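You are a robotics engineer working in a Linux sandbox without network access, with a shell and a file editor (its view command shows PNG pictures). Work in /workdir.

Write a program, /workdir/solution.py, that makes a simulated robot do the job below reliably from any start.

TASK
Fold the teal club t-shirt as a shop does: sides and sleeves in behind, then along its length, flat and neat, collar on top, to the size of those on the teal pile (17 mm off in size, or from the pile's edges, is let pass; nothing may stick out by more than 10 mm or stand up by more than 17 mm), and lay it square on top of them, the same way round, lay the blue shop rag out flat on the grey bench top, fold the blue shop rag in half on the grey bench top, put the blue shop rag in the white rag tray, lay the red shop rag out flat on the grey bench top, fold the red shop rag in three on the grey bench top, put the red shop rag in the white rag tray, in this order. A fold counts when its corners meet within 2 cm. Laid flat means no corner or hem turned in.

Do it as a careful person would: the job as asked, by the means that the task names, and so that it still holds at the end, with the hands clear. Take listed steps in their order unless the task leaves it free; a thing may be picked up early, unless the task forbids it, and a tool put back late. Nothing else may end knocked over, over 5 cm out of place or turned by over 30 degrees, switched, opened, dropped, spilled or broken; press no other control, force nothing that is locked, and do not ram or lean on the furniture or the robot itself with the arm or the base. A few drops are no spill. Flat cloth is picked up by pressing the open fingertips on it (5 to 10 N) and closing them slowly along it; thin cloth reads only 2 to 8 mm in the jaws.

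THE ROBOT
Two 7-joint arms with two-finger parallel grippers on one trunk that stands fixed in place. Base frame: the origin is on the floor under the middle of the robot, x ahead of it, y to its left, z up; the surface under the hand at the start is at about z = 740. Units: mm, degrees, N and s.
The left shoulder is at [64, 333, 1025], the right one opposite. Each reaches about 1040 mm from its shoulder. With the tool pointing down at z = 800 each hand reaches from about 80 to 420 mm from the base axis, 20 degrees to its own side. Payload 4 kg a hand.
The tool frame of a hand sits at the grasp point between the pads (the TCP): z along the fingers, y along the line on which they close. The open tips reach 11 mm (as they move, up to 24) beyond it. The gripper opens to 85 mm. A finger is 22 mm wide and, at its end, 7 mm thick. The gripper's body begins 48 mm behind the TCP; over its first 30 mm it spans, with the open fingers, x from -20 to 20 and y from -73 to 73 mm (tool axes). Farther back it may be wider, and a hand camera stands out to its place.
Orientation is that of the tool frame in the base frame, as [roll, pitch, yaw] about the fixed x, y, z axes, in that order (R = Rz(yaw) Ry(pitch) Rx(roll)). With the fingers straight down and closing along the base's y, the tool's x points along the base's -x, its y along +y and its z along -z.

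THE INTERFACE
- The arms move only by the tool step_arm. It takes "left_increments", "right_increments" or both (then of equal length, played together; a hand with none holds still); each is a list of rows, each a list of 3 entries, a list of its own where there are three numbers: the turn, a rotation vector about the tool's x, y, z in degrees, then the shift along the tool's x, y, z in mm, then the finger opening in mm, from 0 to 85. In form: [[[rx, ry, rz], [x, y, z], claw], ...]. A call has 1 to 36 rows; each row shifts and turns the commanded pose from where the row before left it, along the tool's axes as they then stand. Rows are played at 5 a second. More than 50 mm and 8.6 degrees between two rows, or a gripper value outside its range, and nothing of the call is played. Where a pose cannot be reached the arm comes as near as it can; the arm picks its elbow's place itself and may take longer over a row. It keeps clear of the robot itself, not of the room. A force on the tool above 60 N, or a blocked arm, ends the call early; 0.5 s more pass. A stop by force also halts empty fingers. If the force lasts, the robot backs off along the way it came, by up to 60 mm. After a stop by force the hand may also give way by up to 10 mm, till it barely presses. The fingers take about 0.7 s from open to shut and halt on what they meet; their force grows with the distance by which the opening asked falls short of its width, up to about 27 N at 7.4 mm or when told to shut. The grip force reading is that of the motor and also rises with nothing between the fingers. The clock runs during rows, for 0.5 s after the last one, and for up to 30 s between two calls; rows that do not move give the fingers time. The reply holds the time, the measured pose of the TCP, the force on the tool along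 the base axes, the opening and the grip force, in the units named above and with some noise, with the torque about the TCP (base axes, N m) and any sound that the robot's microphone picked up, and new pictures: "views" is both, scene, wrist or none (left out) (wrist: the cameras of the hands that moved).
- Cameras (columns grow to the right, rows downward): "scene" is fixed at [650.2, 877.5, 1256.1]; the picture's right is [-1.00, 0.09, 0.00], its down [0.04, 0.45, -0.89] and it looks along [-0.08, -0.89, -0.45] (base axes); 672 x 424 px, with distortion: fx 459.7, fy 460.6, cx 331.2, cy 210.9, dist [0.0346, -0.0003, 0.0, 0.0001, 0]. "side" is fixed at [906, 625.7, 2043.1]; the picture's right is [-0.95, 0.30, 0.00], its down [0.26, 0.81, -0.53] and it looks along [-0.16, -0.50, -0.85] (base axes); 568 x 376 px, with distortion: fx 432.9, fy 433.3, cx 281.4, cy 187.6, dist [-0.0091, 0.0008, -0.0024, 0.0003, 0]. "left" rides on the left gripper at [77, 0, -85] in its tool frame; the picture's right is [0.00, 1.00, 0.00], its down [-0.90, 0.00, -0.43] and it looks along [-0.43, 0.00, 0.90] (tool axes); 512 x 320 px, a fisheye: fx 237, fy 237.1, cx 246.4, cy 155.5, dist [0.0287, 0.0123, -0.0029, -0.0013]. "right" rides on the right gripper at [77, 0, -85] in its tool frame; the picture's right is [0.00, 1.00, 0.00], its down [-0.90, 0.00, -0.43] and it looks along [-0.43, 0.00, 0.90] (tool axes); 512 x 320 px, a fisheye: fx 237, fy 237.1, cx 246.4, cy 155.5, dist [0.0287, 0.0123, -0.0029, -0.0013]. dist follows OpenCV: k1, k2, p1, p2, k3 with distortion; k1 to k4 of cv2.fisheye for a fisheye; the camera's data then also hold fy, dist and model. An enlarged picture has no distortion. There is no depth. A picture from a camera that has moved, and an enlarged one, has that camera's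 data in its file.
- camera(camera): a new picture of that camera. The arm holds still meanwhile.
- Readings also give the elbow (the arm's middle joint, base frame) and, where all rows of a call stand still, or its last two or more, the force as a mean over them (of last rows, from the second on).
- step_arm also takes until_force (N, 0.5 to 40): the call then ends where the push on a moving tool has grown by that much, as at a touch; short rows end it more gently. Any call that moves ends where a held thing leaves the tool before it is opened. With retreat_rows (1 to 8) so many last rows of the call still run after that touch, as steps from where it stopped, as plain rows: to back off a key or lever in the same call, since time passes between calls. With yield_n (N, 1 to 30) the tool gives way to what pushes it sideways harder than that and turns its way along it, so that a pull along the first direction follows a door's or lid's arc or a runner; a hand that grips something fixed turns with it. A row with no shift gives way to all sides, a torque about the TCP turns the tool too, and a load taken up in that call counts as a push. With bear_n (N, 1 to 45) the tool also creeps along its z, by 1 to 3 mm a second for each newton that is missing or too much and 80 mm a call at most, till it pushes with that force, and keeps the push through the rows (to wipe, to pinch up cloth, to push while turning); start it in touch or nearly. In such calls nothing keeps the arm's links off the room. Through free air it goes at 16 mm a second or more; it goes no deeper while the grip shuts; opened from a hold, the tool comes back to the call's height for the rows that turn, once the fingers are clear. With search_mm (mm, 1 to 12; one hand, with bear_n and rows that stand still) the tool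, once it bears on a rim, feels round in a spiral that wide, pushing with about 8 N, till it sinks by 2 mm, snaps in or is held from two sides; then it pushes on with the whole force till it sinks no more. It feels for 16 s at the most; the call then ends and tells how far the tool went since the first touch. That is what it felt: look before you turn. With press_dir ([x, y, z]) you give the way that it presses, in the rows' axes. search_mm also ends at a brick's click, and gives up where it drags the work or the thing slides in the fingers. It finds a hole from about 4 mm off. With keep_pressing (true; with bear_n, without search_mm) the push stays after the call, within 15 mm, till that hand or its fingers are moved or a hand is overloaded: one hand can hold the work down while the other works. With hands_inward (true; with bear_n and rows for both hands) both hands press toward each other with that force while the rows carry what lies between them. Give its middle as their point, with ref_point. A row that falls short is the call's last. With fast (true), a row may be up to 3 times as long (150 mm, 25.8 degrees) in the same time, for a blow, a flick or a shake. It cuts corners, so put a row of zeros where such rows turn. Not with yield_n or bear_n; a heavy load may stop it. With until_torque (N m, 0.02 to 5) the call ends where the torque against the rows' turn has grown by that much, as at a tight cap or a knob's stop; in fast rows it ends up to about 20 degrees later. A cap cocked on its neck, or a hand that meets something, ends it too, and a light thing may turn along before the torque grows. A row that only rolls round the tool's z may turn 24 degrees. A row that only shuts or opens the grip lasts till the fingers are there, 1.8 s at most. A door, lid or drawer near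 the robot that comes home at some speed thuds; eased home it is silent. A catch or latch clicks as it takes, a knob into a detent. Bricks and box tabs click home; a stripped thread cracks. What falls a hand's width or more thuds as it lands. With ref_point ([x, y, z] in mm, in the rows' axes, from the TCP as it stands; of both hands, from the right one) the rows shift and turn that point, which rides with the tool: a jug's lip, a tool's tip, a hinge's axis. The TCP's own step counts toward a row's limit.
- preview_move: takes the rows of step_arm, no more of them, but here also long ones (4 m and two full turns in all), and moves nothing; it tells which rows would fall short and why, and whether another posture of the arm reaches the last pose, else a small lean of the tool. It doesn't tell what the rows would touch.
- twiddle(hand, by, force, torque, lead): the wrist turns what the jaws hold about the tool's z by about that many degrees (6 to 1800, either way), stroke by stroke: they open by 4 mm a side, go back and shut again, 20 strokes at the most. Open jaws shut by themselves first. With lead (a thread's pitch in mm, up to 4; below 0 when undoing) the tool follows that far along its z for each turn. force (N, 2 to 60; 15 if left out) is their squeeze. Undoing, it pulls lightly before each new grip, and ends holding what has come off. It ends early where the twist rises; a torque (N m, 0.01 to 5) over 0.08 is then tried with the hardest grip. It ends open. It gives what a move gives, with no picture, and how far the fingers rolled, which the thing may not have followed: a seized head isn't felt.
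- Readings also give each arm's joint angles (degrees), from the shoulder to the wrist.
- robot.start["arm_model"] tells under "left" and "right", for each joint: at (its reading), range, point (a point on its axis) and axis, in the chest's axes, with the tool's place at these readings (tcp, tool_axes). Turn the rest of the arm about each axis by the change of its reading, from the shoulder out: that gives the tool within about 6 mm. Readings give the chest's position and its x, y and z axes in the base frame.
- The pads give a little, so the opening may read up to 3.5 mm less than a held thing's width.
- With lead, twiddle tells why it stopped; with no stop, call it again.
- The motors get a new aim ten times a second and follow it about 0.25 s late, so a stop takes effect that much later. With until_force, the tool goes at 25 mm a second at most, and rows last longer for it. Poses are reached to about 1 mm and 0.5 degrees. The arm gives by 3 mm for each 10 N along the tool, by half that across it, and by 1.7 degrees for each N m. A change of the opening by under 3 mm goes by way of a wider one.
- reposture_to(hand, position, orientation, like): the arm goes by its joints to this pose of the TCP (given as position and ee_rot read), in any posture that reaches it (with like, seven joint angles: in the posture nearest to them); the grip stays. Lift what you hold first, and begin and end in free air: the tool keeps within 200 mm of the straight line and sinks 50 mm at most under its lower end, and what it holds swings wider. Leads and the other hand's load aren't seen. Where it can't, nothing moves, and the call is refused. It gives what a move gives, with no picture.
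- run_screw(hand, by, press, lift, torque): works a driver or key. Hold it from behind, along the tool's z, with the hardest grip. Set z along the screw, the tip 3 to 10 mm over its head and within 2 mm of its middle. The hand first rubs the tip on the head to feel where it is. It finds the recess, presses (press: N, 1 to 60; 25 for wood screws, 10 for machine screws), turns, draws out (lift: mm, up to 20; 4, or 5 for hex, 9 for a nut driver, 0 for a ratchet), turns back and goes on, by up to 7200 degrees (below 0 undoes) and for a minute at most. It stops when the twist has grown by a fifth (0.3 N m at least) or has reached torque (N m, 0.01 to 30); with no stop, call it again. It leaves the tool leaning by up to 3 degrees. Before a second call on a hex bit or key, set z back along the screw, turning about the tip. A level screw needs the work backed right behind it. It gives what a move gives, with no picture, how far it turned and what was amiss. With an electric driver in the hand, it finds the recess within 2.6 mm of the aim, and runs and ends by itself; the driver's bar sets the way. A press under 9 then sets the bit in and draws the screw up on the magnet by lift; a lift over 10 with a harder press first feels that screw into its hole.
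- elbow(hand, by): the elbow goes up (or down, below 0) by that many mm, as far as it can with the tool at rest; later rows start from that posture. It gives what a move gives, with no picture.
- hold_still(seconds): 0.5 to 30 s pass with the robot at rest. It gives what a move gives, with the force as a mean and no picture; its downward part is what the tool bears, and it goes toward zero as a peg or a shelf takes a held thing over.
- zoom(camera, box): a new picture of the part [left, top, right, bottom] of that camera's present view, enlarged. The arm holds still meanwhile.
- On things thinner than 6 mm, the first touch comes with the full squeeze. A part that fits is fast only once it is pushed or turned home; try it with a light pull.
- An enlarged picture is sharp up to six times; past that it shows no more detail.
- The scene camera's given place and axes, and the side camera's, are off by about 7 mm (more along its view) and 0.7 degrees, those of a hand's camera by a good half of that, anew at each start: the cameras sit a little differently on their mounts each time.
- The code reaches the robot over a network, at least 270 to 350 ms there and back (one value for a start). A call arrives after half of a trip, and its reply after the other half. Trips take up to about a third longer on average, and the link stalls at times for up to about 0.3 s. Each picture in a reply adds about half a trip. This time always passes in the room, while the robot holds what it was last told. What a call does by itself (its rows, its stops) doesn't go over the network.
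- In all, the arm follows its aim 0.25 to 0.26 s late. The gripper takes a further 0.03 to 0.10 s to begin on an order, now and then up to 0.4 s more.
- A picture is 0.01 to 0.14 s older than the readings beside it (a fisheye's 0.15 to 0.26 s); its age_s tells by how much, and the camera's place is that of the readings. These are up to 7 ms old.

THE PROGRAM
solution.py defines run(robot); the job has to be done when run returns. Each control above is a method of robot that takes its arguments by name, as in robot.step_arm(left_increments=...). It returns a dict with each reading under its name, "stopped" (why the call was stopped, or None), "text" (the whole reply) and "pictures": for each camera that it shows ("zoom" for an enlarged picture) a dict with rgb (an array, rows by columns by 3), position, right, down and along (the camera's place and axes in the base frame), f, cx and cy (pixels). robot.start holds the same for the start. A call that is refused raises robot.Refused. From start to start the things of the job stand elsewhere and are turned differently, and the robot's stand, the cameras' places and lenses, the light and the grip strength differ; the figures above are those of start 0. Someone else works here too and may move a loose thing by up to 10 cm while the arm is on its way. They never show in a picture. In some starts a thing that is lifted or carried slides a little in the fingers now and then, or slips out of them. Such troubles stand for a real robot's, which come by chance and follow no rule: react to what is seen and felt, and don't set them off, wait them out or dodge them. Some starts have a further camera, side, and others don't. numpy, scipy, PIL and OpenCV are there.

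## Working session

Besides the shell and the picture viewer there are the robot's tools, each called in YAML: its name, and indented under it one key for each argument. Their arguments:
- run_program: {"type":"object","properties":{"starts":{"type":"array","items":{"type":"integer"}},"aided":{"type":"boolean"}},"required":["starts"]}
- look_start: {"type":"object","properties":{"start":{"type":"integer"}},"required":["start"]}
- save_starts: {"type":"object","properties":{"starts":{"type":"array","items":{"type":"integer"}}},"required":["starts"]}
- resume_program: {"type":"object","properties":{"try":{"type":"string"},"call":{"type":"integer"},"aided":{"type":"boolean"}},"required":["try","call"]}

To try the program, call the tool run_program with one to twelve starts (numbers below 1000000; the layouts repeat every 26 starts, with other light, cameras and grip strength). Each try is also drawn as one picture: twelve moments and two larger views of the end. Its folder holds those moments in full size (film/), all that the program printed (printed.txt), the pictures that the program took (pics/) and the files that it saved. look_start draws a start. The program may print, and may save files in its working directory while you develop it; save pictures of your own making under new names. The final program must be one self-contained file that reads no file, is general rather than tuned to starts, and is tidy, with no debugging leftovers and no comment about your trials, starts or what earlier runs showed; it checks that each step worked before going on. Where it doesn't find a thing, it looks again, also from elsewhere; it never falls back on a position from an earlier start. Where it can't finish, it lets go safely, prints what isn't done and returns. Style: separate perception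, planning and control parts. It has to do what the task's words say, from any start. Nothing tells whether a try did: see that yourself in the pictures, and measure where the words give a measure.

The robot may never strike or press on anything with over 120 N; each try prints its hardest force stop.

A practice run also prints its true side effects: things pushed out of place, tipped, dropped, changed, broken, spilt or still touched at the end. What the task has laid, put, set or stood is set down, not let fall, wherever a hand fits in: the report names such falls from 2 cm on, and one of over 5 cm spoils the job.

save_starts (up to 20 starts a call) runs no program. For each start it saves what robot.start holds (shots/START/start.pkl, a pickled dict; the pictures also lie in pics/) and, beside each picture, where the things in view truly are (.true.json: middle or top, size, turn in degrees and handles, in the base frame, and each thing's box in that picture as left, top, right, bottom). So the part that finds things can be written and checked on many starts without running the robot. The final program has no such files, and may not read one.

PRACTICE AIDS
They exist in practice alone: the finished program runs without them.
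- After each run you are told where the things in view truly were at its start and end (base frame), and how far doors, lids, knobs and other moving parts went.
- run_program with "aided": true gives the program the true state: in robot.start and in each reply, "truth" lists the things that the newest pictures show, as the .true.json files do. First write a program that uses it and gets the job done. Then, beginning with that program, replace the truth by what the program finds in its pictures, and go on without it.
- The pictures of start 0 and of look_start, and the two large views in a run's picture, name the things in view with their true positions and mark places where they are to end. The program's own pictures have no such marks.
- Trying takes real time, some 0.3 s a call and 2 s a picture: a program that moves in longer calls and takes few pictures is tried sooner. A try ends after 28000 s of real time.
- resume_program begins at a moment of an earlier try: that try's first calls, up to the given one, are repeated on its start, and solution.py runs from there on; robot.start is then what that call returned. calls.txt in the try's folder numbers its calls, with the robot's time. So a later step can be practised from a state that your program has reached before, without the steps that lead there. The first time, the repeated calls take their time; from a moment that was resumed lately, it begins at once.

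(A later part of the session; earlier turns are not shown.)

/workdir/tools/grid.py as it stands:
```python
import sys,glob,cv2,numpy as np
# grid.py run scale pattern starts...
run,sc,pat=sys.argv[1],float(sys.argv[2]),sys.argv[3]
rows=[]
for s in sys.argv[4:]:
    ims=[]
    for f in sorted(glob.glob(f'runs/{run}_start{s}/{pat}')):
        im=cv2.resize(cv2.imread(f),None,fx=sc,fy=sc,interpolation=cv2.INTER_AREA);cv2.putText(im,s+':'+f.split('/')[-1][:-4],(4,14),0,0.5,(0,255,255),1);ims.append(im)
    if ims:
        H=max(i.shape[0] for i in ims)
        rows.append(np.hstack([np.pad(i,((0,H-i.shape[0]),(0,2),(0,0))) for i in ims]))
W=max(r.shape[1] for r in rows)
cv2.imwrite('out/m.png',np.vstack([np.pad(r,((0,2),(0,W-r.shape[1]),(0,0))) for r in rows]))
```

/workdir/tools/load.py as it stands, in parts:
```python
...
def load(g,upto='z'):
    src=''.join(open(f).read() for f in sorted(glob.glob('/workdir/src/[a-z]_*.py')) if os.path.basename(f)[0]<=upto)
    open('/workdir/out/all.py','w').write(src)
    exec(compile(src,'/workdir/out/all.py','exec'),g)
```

View /workdir/out/m.png

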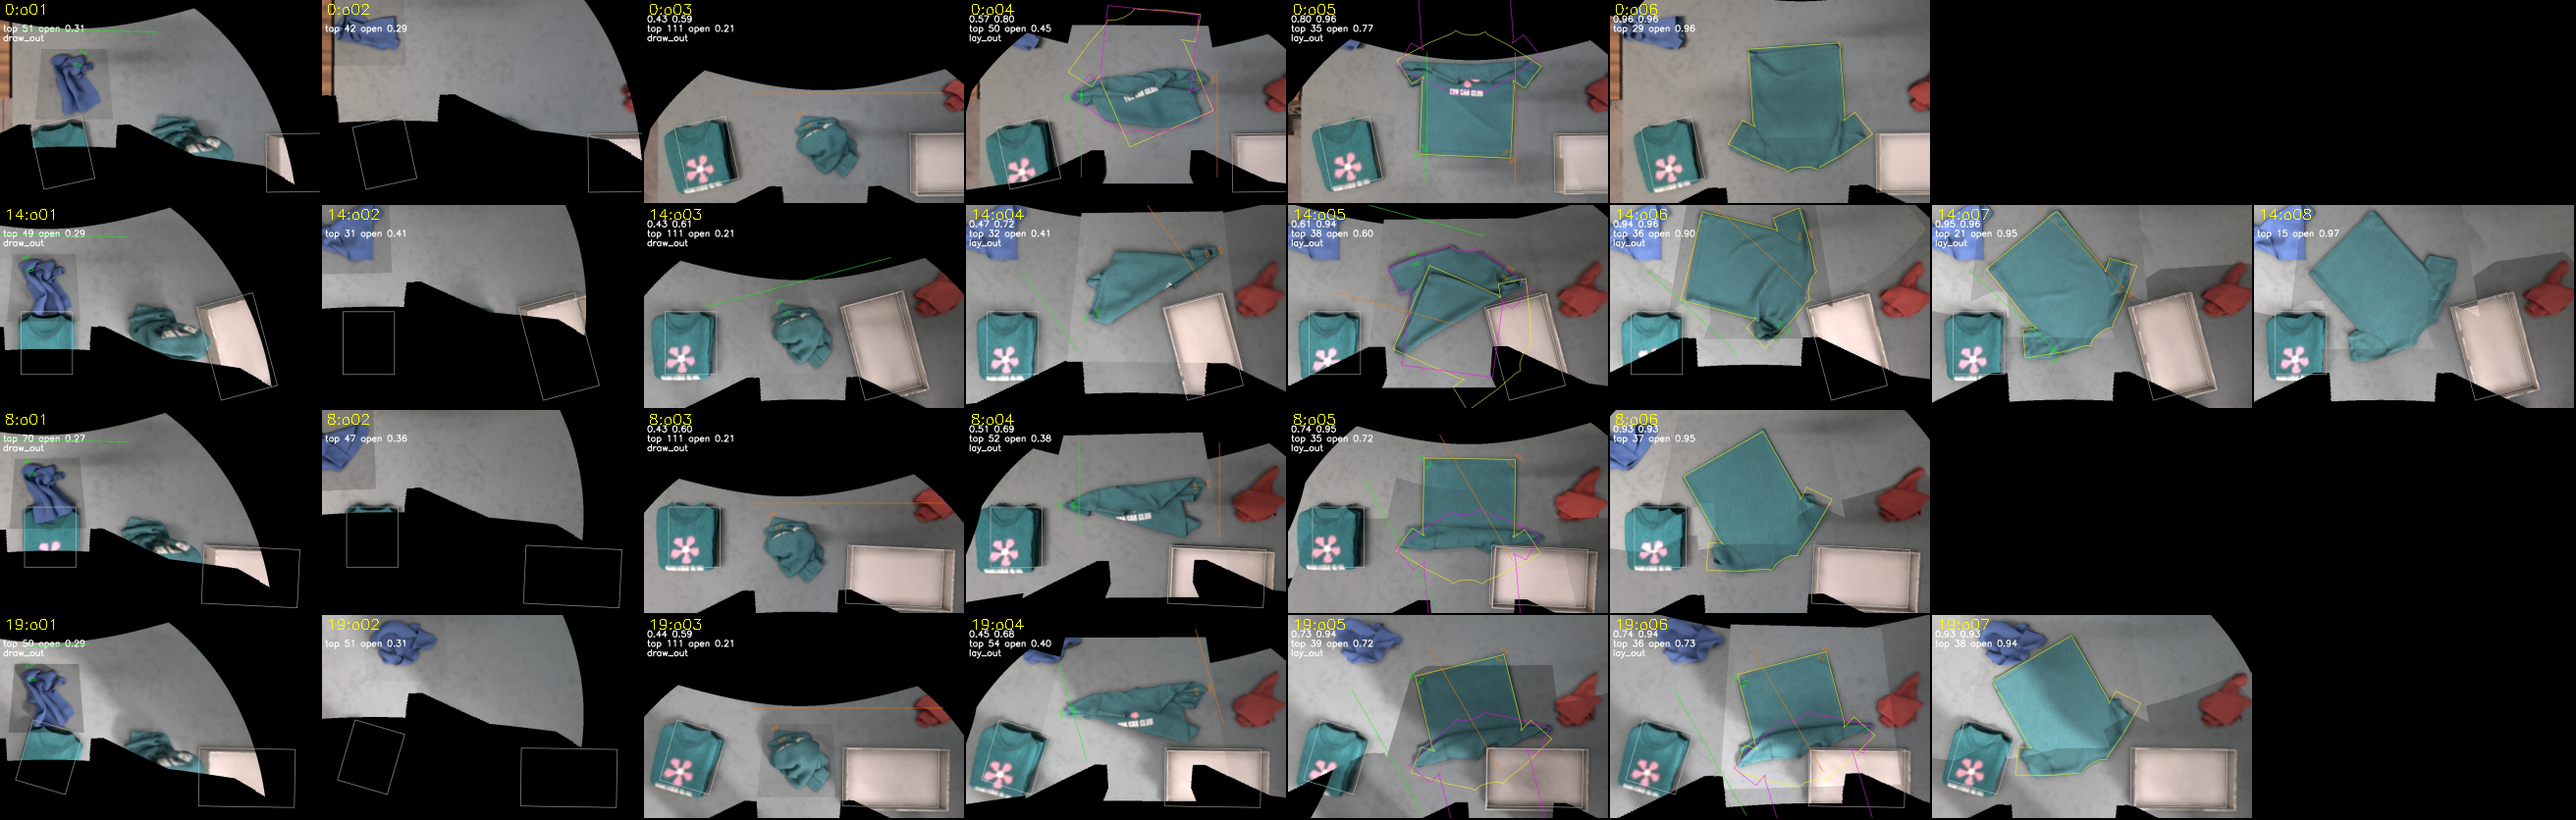

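```bash
cd /workdir; cat > tools/crop.py <<'E'
import sys,pickle,cv2,numpy as np
# crop.py scale run:start:n ...
sc=float(sys.argv[1]);ims=[]
for a in sys.argv[2:]:
    r,s,n=a.split(':');d=pickle.load(open(f'runs/{r}_start{s}/s{int(n):02d}.pkl','rb'));im=cv2.imdecode(d['colours'],1)
    im=cv2.resize(im[45:-45,45:-45],None,fx=sc,fy=sc,interpolation=cv2.INTER_AREA if sc<1 else cv2.INTER_CUBIC);im=np.clip(im*1.25,0,255).astype(np.uint8)
    t=d['truth'];cv2.putText(im,a+(' top %d'%(t['top_z']-740) if t else ''),(4,14),0,0.5,(0,255,255),1);ims.append(im)
rows=[[]]
for i in ims:
    if sum(k.shape[1] for k in rows[-1])+i.shape[1]>2000: rows.append([])
    rows[-1].append(i)
R=[]
for r in rows:
    H=max(i.shape[0] for i in r);R.append(np.hstack([np.pad(i,((0,H-i.shape[0]),(0,2),(0,0))) for i in r]))
W=max(r.shape[1] for r in R)
cv2.imwrite('out/c.png',np.vstack([np.pad(r,((0,2),(0,W-r.shape[1]),(0,0))) for r in R]))
E
python3 tools/crop.py 1 009:0:6 009:14:6 009:14:7 009:14:8 009:8:6 009:19:7; python3 tools/grid.py 009 0.3 'o0[3-9].jpg' 3 5 7 11 15;  for s in 3 5 7 11 15; do echo == $s; grep -v '^  #' runs/009_start$s/log.txt | tail -n +4| cut -c1-160; done
```

```text
== 3
LOOK 3 red t 52.5 area 16927 views 2 [[574.0, -444.0, 741.0], [520.0, -406.0, 761.0], [517.0, -448.0, 768.0], [705.0, -503.0, 752.0]] None open 0.22 top 800.0
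FIT flat 0.370 creased 0.520 False
PLAN draw_out right [ 691.5 -500.5  771.   252.9   -0.    -0. ] -> [538.4 218.1 768.  252.9   3.9   4.5]
LOOK 4 red t 77.3 area 42225 views 2 [[539.0, -1.0, 742.0], [533.0, -110.0, 741.0], [527.0, 25.0, 742.0], [552.0, 224.0, 758.0]] None open 0.56 top 772.0
FIT flat 0.583 creased 0.809 False
PLAN lay_out left [542.5 238.  772.1 175.6  -0.    0. ] -> [600.  154.6 766.8 153.3   0.    0. ] right [640.1  -4.9 772.1 257.6  -0.   -0. ] -> [ 600.  -114.6  
TROUBLE the fingers are empty
LOOK 5 red t 99.3 area 42734 views 2 [[545.0, -7.0, 742.0], [533.0, -109.0, 741.0], [526.0, 40.0, 742.0], [553.0, 219.0, 758.0]] None open 0.57 top 772.0
FIT flat 0.587 creased 0.812 False
PLAN draw_out left [538.7 228.4 771.  164.3  -0.    0. ] -> [540.  220.  766.8 164.3   0.    0. ]
LOOK 6 red t 124.5 area 31160 views 2 [[502.0, -8.0, 741.0], [569.0, -24.0, 741.0], [430.0, 35.0, 741.0], [552.0, 212.0, 759.0]] None open 0.43 top 769.0
FIT flat 0.461 creased 0.803 False
PLAN draw_out right [607.1 -18.1 771.  217.4  -0.   -0. ] -> [538.4 218.1 767.9 217.4   3.9   4.5]
LOOK 7 red t 158.0 area 36345 views 3 [[522.0, 132.0, 754.0], [538.0, 74.0, 742.0], [635.0, -44.0, 741.0], [508.0, -13.0, 774.0]] None open 0.49 top 774.0
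FIT flat 0.509 creased 0.816 False
PLAN draw_out right [642.  -41.4 771.  212.1  -0.   -0. ] -> [538.4 218.1 768.  212.1   3.9   4.5]
LOOK 8 red t 185.9 area 36366 views 3 [[526.0, 36.0, 741.0], [627.0, 49.0, 742.0], [549.0, 234.0, 767.0], [467.0, 56.0, 741.0]] None open 0.49 top 777.0
FIT flat 0.505 creased 0.505 False
== 5
LOOK 3 blue t 53.2 area 22044 views 2 [[679.0, 325.0, 741.0], [665.0, 438.0, 741.0], [529.0, 420.0, 758.0], [556.0, 297.0, 741.0]] None open 0.29 top 790.0
FIT flat 0.370 creased 0.609 False
PLAN draw_out left [695.8 460.1 771.  152.6  -0.    0. ] -> [540.  220.  766.8 152.6   0.    0. ]
LOOK 4 blue t 84.0 area 36808 views 2 [[548.0, 13.0, 743.0], [566.0, 228.0, 741.0], [573.0, 181.0, 741.0], [400.0, 5.0, 742.0]] None open 0.49 top 770.0
FIT flat 0.516 creased 0.828 False
PLAN draw_out right [411.9  13.  771.  133.2  -0.    0. ] -> [538.4 218.1 767.6 133.2   3.9   4.5]
LOOK 5 blue t 111.0 area 37373 views 2 [[617.0, 8.0, 741.0], [545.0, -29.0, 764.0], [431.0, 48.0, 741.0], [535.0, 253.0, 755.0]] None open 0.51 top 773.0
FIT flat 0.535 creased 0.847 False
TROUBLE the hands cannot lay the blue rag out
LOOK 6 blue t 121.3 area 37432 views 2 [[617.0, 8.0, 741.0], [545.0, -29.0, 764.0], [431.0, 48.0, 741.0], [535.0, 253.0, 755.0]] None open 0.51 top 773.0
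FIT flat 0.536 creased 0.849 False
TROUBLE the hands cannot lay the blue rag out
LOOK 7 blue t 131.5 area 37421 views 2 [[617.0, 8.0, 741.0], [545.0, -29.0, 764.0], [431.0, 48.0, 741.0], [535.0, 253.0, 755.0]] None open 0.51 top 773.0
FIT flat 0.534 creased 0.847 False
TROUBLE the hands cannot lay the blue rag out
LOOK 8 blue t 142.2 area 37446 views 2 [[617.0, 8.0, 741.0], [545.0, -29.0, 764.0], [431.0, 48.0, 741.0], [535.0, 253.0, 755.0]] None open 0.51 top 773.0
FIT flat 0.534 creased 0.534 False
== 7
LOOK 3 red t 52.7 area 16938 views 2 [[574.0, -394.0, 741.0], [520.0, -356.0, 761.0], [517.0, -398.0, 768.0], [705.0, -453.0, 752.0]] None open 0.22 top 800.0
FIT flat 0.396 creased 0.521 False
PLAN draw_out right [ 690.3 -448.3  771.   249.8   -0.    -0. ] -> [531.3 224.1 768.3 249.8  21.7 -10.1]
LOOK 4 red t 88.5 area 38702 views 2 [[557.0, -2.0, 741.0], [546.0, -85.0, 755.0], [612.0, 155.0, 741.0], [548.0, 253.0, 765.0]] None open 0.52 top 777.0
FIT flat 0.550 creased 0.786 False
PLAN lay_out left [546.  262.2 772.1 162.4  -0.    0. ] -> [610.6 169.8 769.6 179.1 -26.4  -2.6] right [466.4 -15.7 772.1 117.   -0.    0. ] -> [ 609.6 -130.5  
TROUBLE the fingers are empty
LOOK 5 red t 105.5 area 38424 views 2 [[556.0, -2.0, 741.0], [549.0, -81.0, 759.0], [615.0, 158.0, 741.0], [556.0, 253.0, 752.0]] None open 0.52 top 774.0
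FIT flat 0.547 creased 0.783 False
PLAN draw_out left [539.8 249.  771.  182.8  -0.   -0. ] -> [540.  233.6 767.4 182.8  -0.  -35. ]
LOOK 6 red t 131.0 area 36041 views 2 [[588.0, -20.0, 741.0], [575.0, -107.0, 757.0], [548.0, 68.0, 741.0], [560.0, 239.0, 744.0]] None open 0.47 top 769.0
FIT flat 0.521 creased 0.753 False
PLAN lay_out left [556.1 234.6 772.1 151.5  -0.    0. ] -> [610.6 140.9 770.  129.5 -26.5  -3. ] right [643.1  16.3 772.1 278.3   0.   -0. ] -> [ 609.6 -101.6  
SPAN 239.38057646095618 287.8503366446107
TROUBLE the fingers are empty
LOOK 7 red t 164.5 area 29074 views 3 [[364.0, 85.0, 741.0], [363.0, -122.0, 743.0], [446.0, -3.0, 742.0], [411.0, 169.0, 758.0]] None open 0.37 top 784.0
FIT flat 0.460 creased 0.706 False
PLAN draw_out right [427.1 183.  771.  185.2  -0.   -0. ] -> [531.3 224.1 770.2 185.2  21.7 -10.1]
LOOK 8 red t 202.5 area 51236 views 2 [[666.0, 18.0, 745.0], [437.0, -96.0, 741.0], [544.0, -9.0, 751.0], [516.0, 237.0, 741.0]] None open 0.67 top 771.0
FIT flat 0.693 creased 0.693 False
== 11
LOOK 3 red t 52.4 area 17038 views 2 [[575.0, -344.0, 741.0], [520.0, -306.0, 761.0], [517.0, -348.0, 768.0], [706.0, -402.0, 752.0]] None open 0.22 top 800.0
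FIT flat 0.366 creased 0.547 False
PLAN draw_out right [ 690.4 -395.8  771.   254.7   -0.    -0. ] -> [538.4 218.1 768.  254.7   3.9   4.5]
LOOK 4 red t 82.5 area 36957 views 2 [[539.0, 6.0, 742.0], [519.0, -99.0, 741.0], [575.0, 26.0, 744.0], [536.0, 229.0, 768.0]] None open 0.5 top 774.0
FIT flat 0.525 creased 0.800 False
PLAN lay_out left [533.3 242.  772.7 188.7  -0.   -0. ] -> [340.  171.4 766.8 164.6   0.    0. ] right [637.    5.5 772.7 259.8  -0.   -0. ] -> [340.  -91.4 766
TROUBLE the fingers are empty
LOOK 5 red t 100.1 area 38165 views 2 [[546.0, 4.0, 742.0], [519.0, -96.0, 741.0], [575.0, 49.0, 748.0], [534.0, 232.0, 759.0]] None open 0.51 top 775.0
FIT flat 0.546 creased 0.812 False
PLAN draw_out left [537.9 232.4 771.  194.   -0.   -0. ] -> [540.  220.  766.8 194.    0.    0. ]
LOOK 6 red t 124.8 area 42191 views 2 [[646.0, 2.0, 742.0], [451.0, -65.0, 741.0], [432.0, 39.0, 741.0], [545.0, 217.0, 768.0]] None open 0.57 top 777.0
FIT flat 0.588 creased 0.877 False
PLAN lay_out right [449.9 -61.9 772.7 184.2  -0.   -0. ] -> [340.  -86.  766.8 255.1   0.    0. ] left [639.3   3.5 772.7  88.6   0.    0. ] -> [340.  166.  766
TROUBLE the fingers are empty
LOOK 7 red t 152.5 area 42831 views 2 [[652.0, -1.0, 741.0], [445.0, -63.0, 741.0], [432.0, 39.0, 741.0], [547.0, 215.0, 768.0]] None open 0.58 top 776.0
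FIT flat 0.601 creased 0.868 False
PLAN lay_out left [646.4   1.5 772.7  59.    0.    0. ] -> [340.  166.  766.8 132.2   0.    0. ] right [444.5 -58.7 772.7 184.6  -0.   -0. ] -> [340.  -86.  766
TROUBLE the fingers are empty
LOOK 8 red t 175.8 area 43238 views 2 [[655.0, -3.0, 741.0], [440.0, -63.0, 741.0], [432.0, 38.0, 741.0], [556.0, 207.0, 767.0]] None open 0.59 top 776.0
FIT flat 0.590 creased 0.590 False
== 15
LOOK 3 blue t 56.5 area 21227 views 2 [[680.0, 426.0, 743.0], [665.0, 538.0, 741.0], [528.0, 517.0, 782.0], [576.0, 401.0, 743.0]] None open 0.26 top 811.0
FIT flat 0.376 creased 0.591 False
PLAN draw_out left [698.8 552.6 771.  121.7  -0.    0. ] -> [ 540.  -180.   765.8  121.7    0.     0. ]
LOOK 4 blue t 79.7 area 30425 views 2 [[576.0, -104.0, 751.0], [602.0, -213.0, 743.0], [484.0, -78.0, 741.0], [542.0, 5.0, 745.0]] None open 0.39 top 783.0
FIT flat 0.523 creased 0.766 False
PLAN draw_out left [540.6 -10.2 771.  183.7  -0.   -0. ] -> [ 540.  -180.   765.8  183.7    0.     0. ]
LOOK 5 blue t 107.6 area 49112 views 3 [[606.0, 24.0, 746.0], [521.0, 153.0, 741.0], [566.0, 17.0, 742.0], [543.0, -201.0, 758.0]] None open 0.64 top 771.0
FIT flat 0.666 creased 0.833 False
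PLAN lay_out right [ 538.3 -206.7  772.7  181.3   -0.    -0. ] -> [340.  -69.7 765.8 211.3   0.    0. ] left [665.   14.7 772.7  96.   -0.    0. ] -> [340.  189
TROUBLE the fingers are empty
LOOK 6 blue t 125.6 area 47390 views 2 [[603.0, 23.0, 744.0], [531.0, 146.0, 741.0], [571.0, 2.0, 742.0], [547.0, -202.0, 751.0]] None open 0.63 top 770.0
FIT flat 0.654 creased 0.851 False
PLAN lay_out left [530.3 139.3 772.7 156.1  -0.    0. ] -> [340.  186.  765.8 140.4   0.    0. ] right [ 606.3 -133.7  772.7  246.1   -0.    -0. ] -> [340.  -66
TROUBLE the fingers are empty
LOOK 7 blue t 142.6 area 48846 views 2 [[613.0, 20.0, 743.0], [534.0, 150.0, 741.0], [575.0, 4.0, 742.0], [562.0, -204.0, 752.0]] None open 0.65 top 771.0
FIT flat 0.673 creased 0.845 False
PLAN lay_out right [ 586.4 -199.4  772.7  208.7   -0.    -0. ] -> [340.  -66.  765.8 229.6   0.    0. ] left [670.   18.9 772.7 118.7  -0.    0. ] -> [340.  186
TROUBLE the fingers are empty
LOOK 8 blue t 162.1 area 49280 views 2 [[612.0, 16.0, 746.0], [539.0, 148.0, 741.0], [575.0, 4.0, 742.0], [563.0, -210.0, 750.0]] None open 0.65 top 771.0
FIT flat 0.674 creased 0.674 False
```

View /workdir/out/c.png

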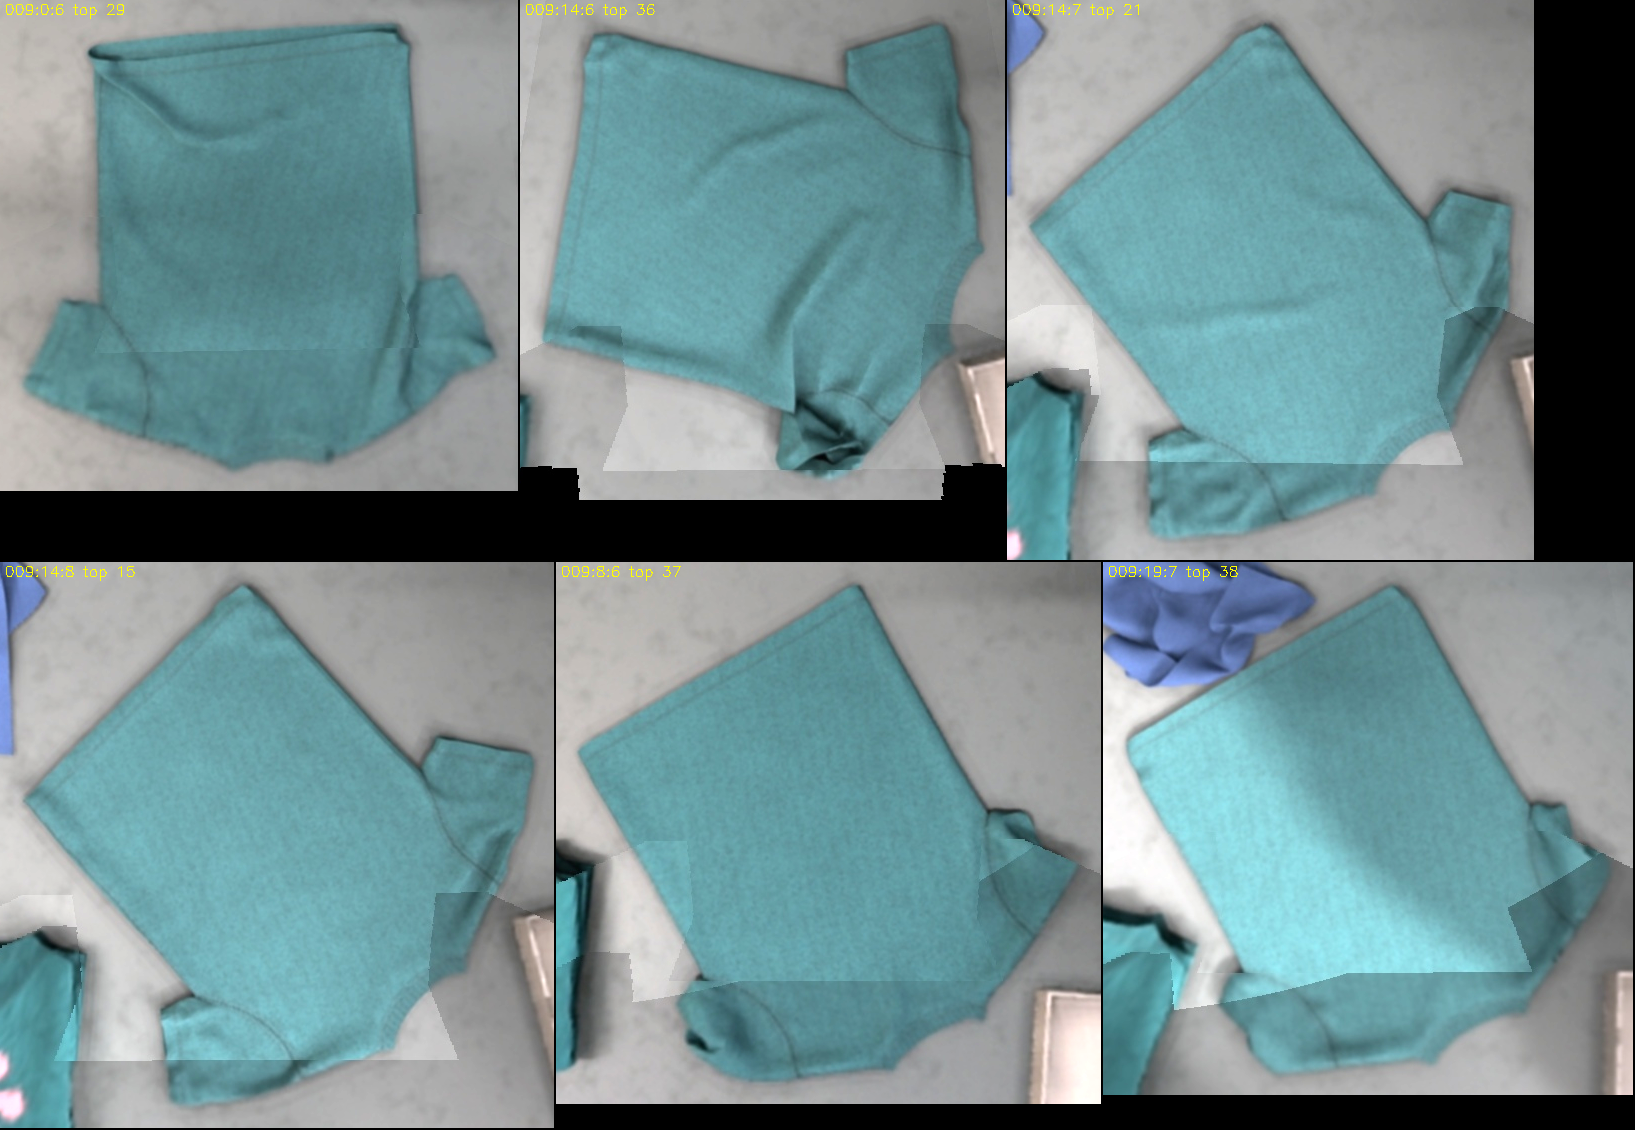

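View /workdir/out/m.png

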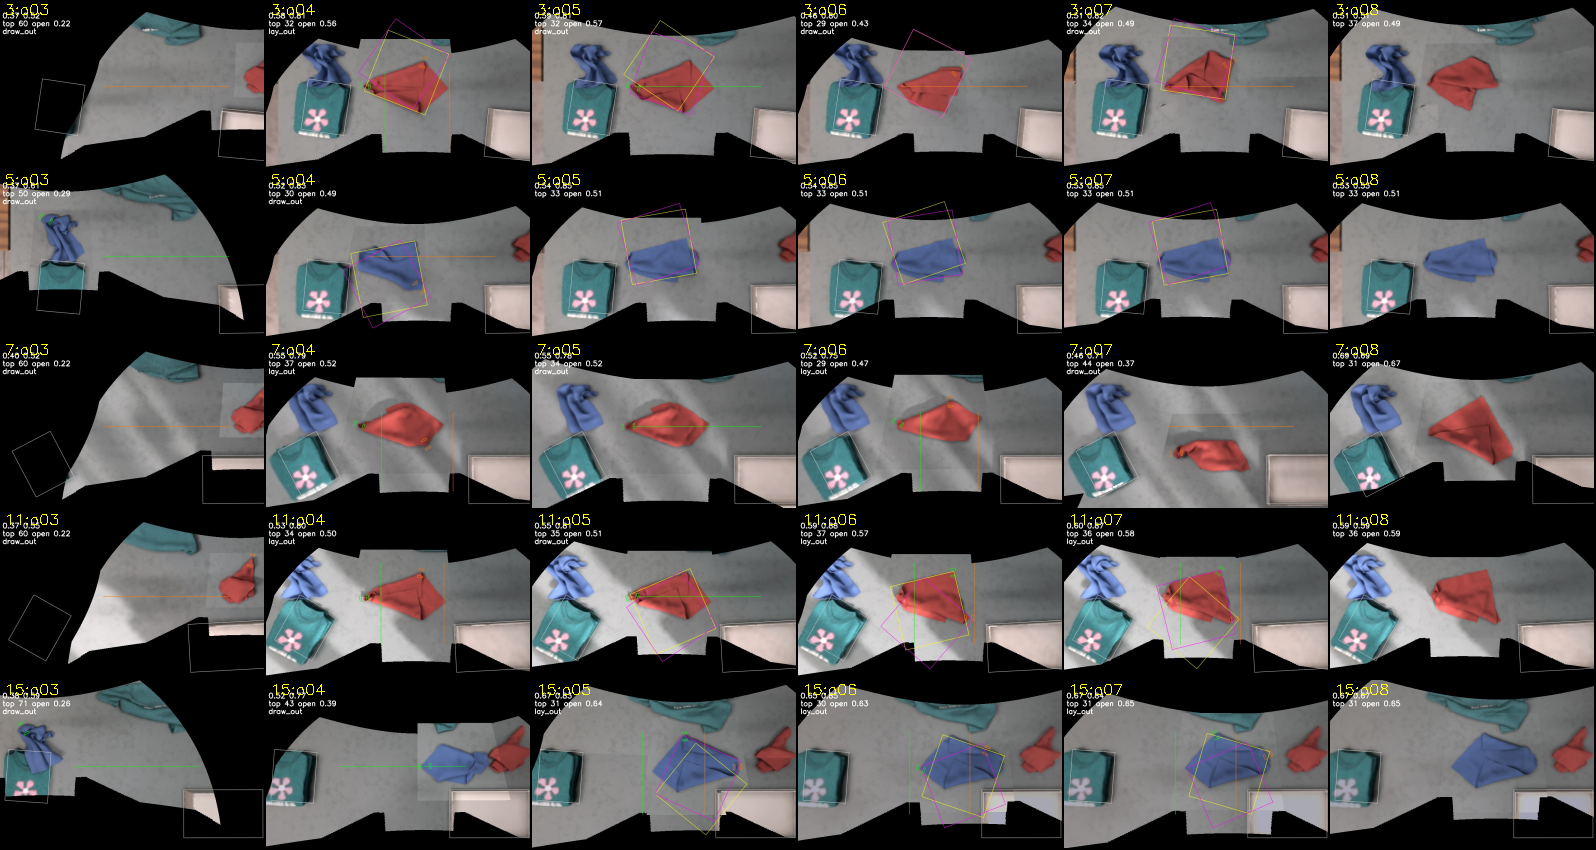

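```bash
cd /workdir; for s in 3 7 11 15; do echo == $s; grep -A7 'PLAN lay_out' runs/009_start$s/log.txt | grep -E 'bear|PLAN|TROUBLE|until' | cut -c1-260; done; python3 tools/crop.py 1.3 009:3:4 009:3:5 009:7:4 009:7:6 009:11:4 009:11:6 009:11:7 009:15:5 009:15:6 009:15:7 009:5:4 009:5:5 009:7:8;  python3 tools/grid.py 009 1 'w*.jpg' 3 7 11 15 0 8 19 14
```

```text
== 3
PLAN lay_out left [542.5 238.  772.1 175.6  -0.    0. ] -> [600.  154.6 766.8 153.3   0.    0. ] right [640.1  -4.9 772.1 257.6  -0.   -0. ] -> [ 600.  -114.6  766.8  235.3    0.     0. ]
  #32 step_arm 10 {'bear_n': 7.0} t 91.9 l [544 236 767] F[-0.2 -1.7  6.2] w5.5 g3.5 r [642  -4 766] F[-1.2  1.5  7.8] w0.2 g25.7
TROUBLE the fingers are empty
== 7
PLAN lay_out left [546.  262.2 772.1 162.4  -0.    0. ] -> [610.6 169.8 769.6 179.1 -26.4  -2.6] right [466.4 -15.7 772.1 117.   -0.    0. ] -> [ 609.6 -130.5  770.3  133.7  -23.8    4.2]
  #36 step_arm 10 {'bear_n': 7.0} t 99.4 l [548 260 766] F[ 0.5 -2.2  6.7] w0.0 g28.9 r [469 -13 766] F[2.7 0.7 6.2] w0.0 g30.9
TROUBLE the fingers are empty
PLAN lay_out left [556.1 234.6 772.1 151.5  -0.    0. ] -> [610.6 140.9 770.  129.5 -26.5  -3. ] right [643.1  16.3 772.1 278.3   0.   -0. ] -> [ 609.6 -101.6  768.2  256.3  -24.     4.7]
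  #53 step_arm 10 {'bear_n': 7.0} t 143.2 l [555 234 766] F[-1.1 -1.1  7.2] w2.0 g37.4 r [644  16 766] F[0.2 1.  5.9] w1.0 g39.0
  #55 step_arm 10 {'until_force': 1.5} t 150.8 l [ 270  172 1053] F[ 0.5 -2.  -0.2] w2.0 g36.6 r [ 271 -130 1054] F[-0.4  1.6 -0.3] w0.7 g39.2 stopped in row 10 (left hand): the force on the tool changed by as much as was asked; the commanded pose now lies on 
TROUBLE the fingers are empty
== 11
PLAN lay_out left [533.3 242.  772.7 188.7  -0.   -0. ] -> [340.  171.4 766.8 164.6   0.    0. ] right [637.    5.5 772.7 259.8  -0.   -0. ] -> [340.  -91.4 766.8 235.7   0.    0. ]
  #32 step_arm 10 {'bear_n': 7.0} t 93.5 l [531 242 767] F[-0.8 -1.7  7. ] w0.0 g28.4 r [641   7 766] F[-1.  -0.1  6.6] w0.5 g29.3
TROUBLE the fingers are empty
PLAN lay_out right [449.9 -61.9 772.7 184.2  -0.   -0. ] -> [340.  -86.  766.8 255.1   0.    0. ] left [639.3   3.5 772.7  88.6   0.    0. ] -> [340.  166.  766.8 159.5   0.    0. ]
  #49 step_arm 10 {'bear_n': 7.0} t 144.7 l [638   3 766] F[-0.5 -0.2  6.3] w1.7 g1.2 r [450 -59 766] F[-1.5  0.7  6.8] w0.0 g28.7
TROUBLE the fingers are empty
PLAN lay_out left [646.4   1.5 772.7  59.    0.    0. ] -> [340.  166.  766.8 132.2   0.    0. ] right [444.5 -58.7 772.7 184.6  -0.   -0. ] -> [340.  -86.  766.8 257.7   0.    0. ]
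  #55 step_arm 10 {'bear_n': 7.0} t 168.0 l [648   0 766] F[-1.6  0.7  7.4] w1.5 g0.7 r [451 -54 765] F[ 0.1 -0.5  7. ] w0.1 g28.7
TROUBLE the fingers are empty
== 15
PLAN lay_out right [ 538.3 -206.7  772.7  181.3   -0.    -0. ] -> [340.  -69.7 765.8 211.3   0.    0. ] left [665.   14.7 772.7  96.   -0.    0. ] -> [340.  189.7 765.8 126.    0.    0. ]
  #42 step_arm 10 {'bear_n': 7.0} t 118.7 l [664  12 766] F[-1.1 -1.2  6.6] w0.0 g31.3 r [ 538 -208  766] F[-0.8  0.9  8.7] w1.6 g39.1
TROUBLE the fingers are empty
PLAN lay_out left [530.3 139.3 772.7 156.1  -0.    0. ] -> [340.  186.  765.8 140.4   0.    0. ] right [ 606.3 -133.7  772.7  246.1   -0.    -0. ] -> [340.  -66.  765.8 230.4   0.    0. ]
  #48 step_arm 10 {'bear_n': 7.0} t 135.3 l [531 138 766] F[-1.7 -1.7  7. ] w0.0 g31.4 r [ 609 -132  767] F[-2.3  1.1  5.2] w2.4 g23.9
TROUBLE the fingers are empty
PLAN lay_out right [ 586.4 -199.4  772.7  208.7   -0.    -0. ] -> [340.  -66.  765.8 229.6   0.    0. ] left [670.   18.9 772.7 118.7  -0.    0. ] -> [340.  186.  765.8 139.6   0.    0. ]
  #55 step_arm 10 {'bear_n': 7.0} t 154.1 l [672  18 766] F[-1.   0.6  7.5] w0.0 g27.0 r [ 591 -197  766] F[-1.4  1.3  8.7] w0.0 g31.9
TROUBLE the fingers are empty
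```

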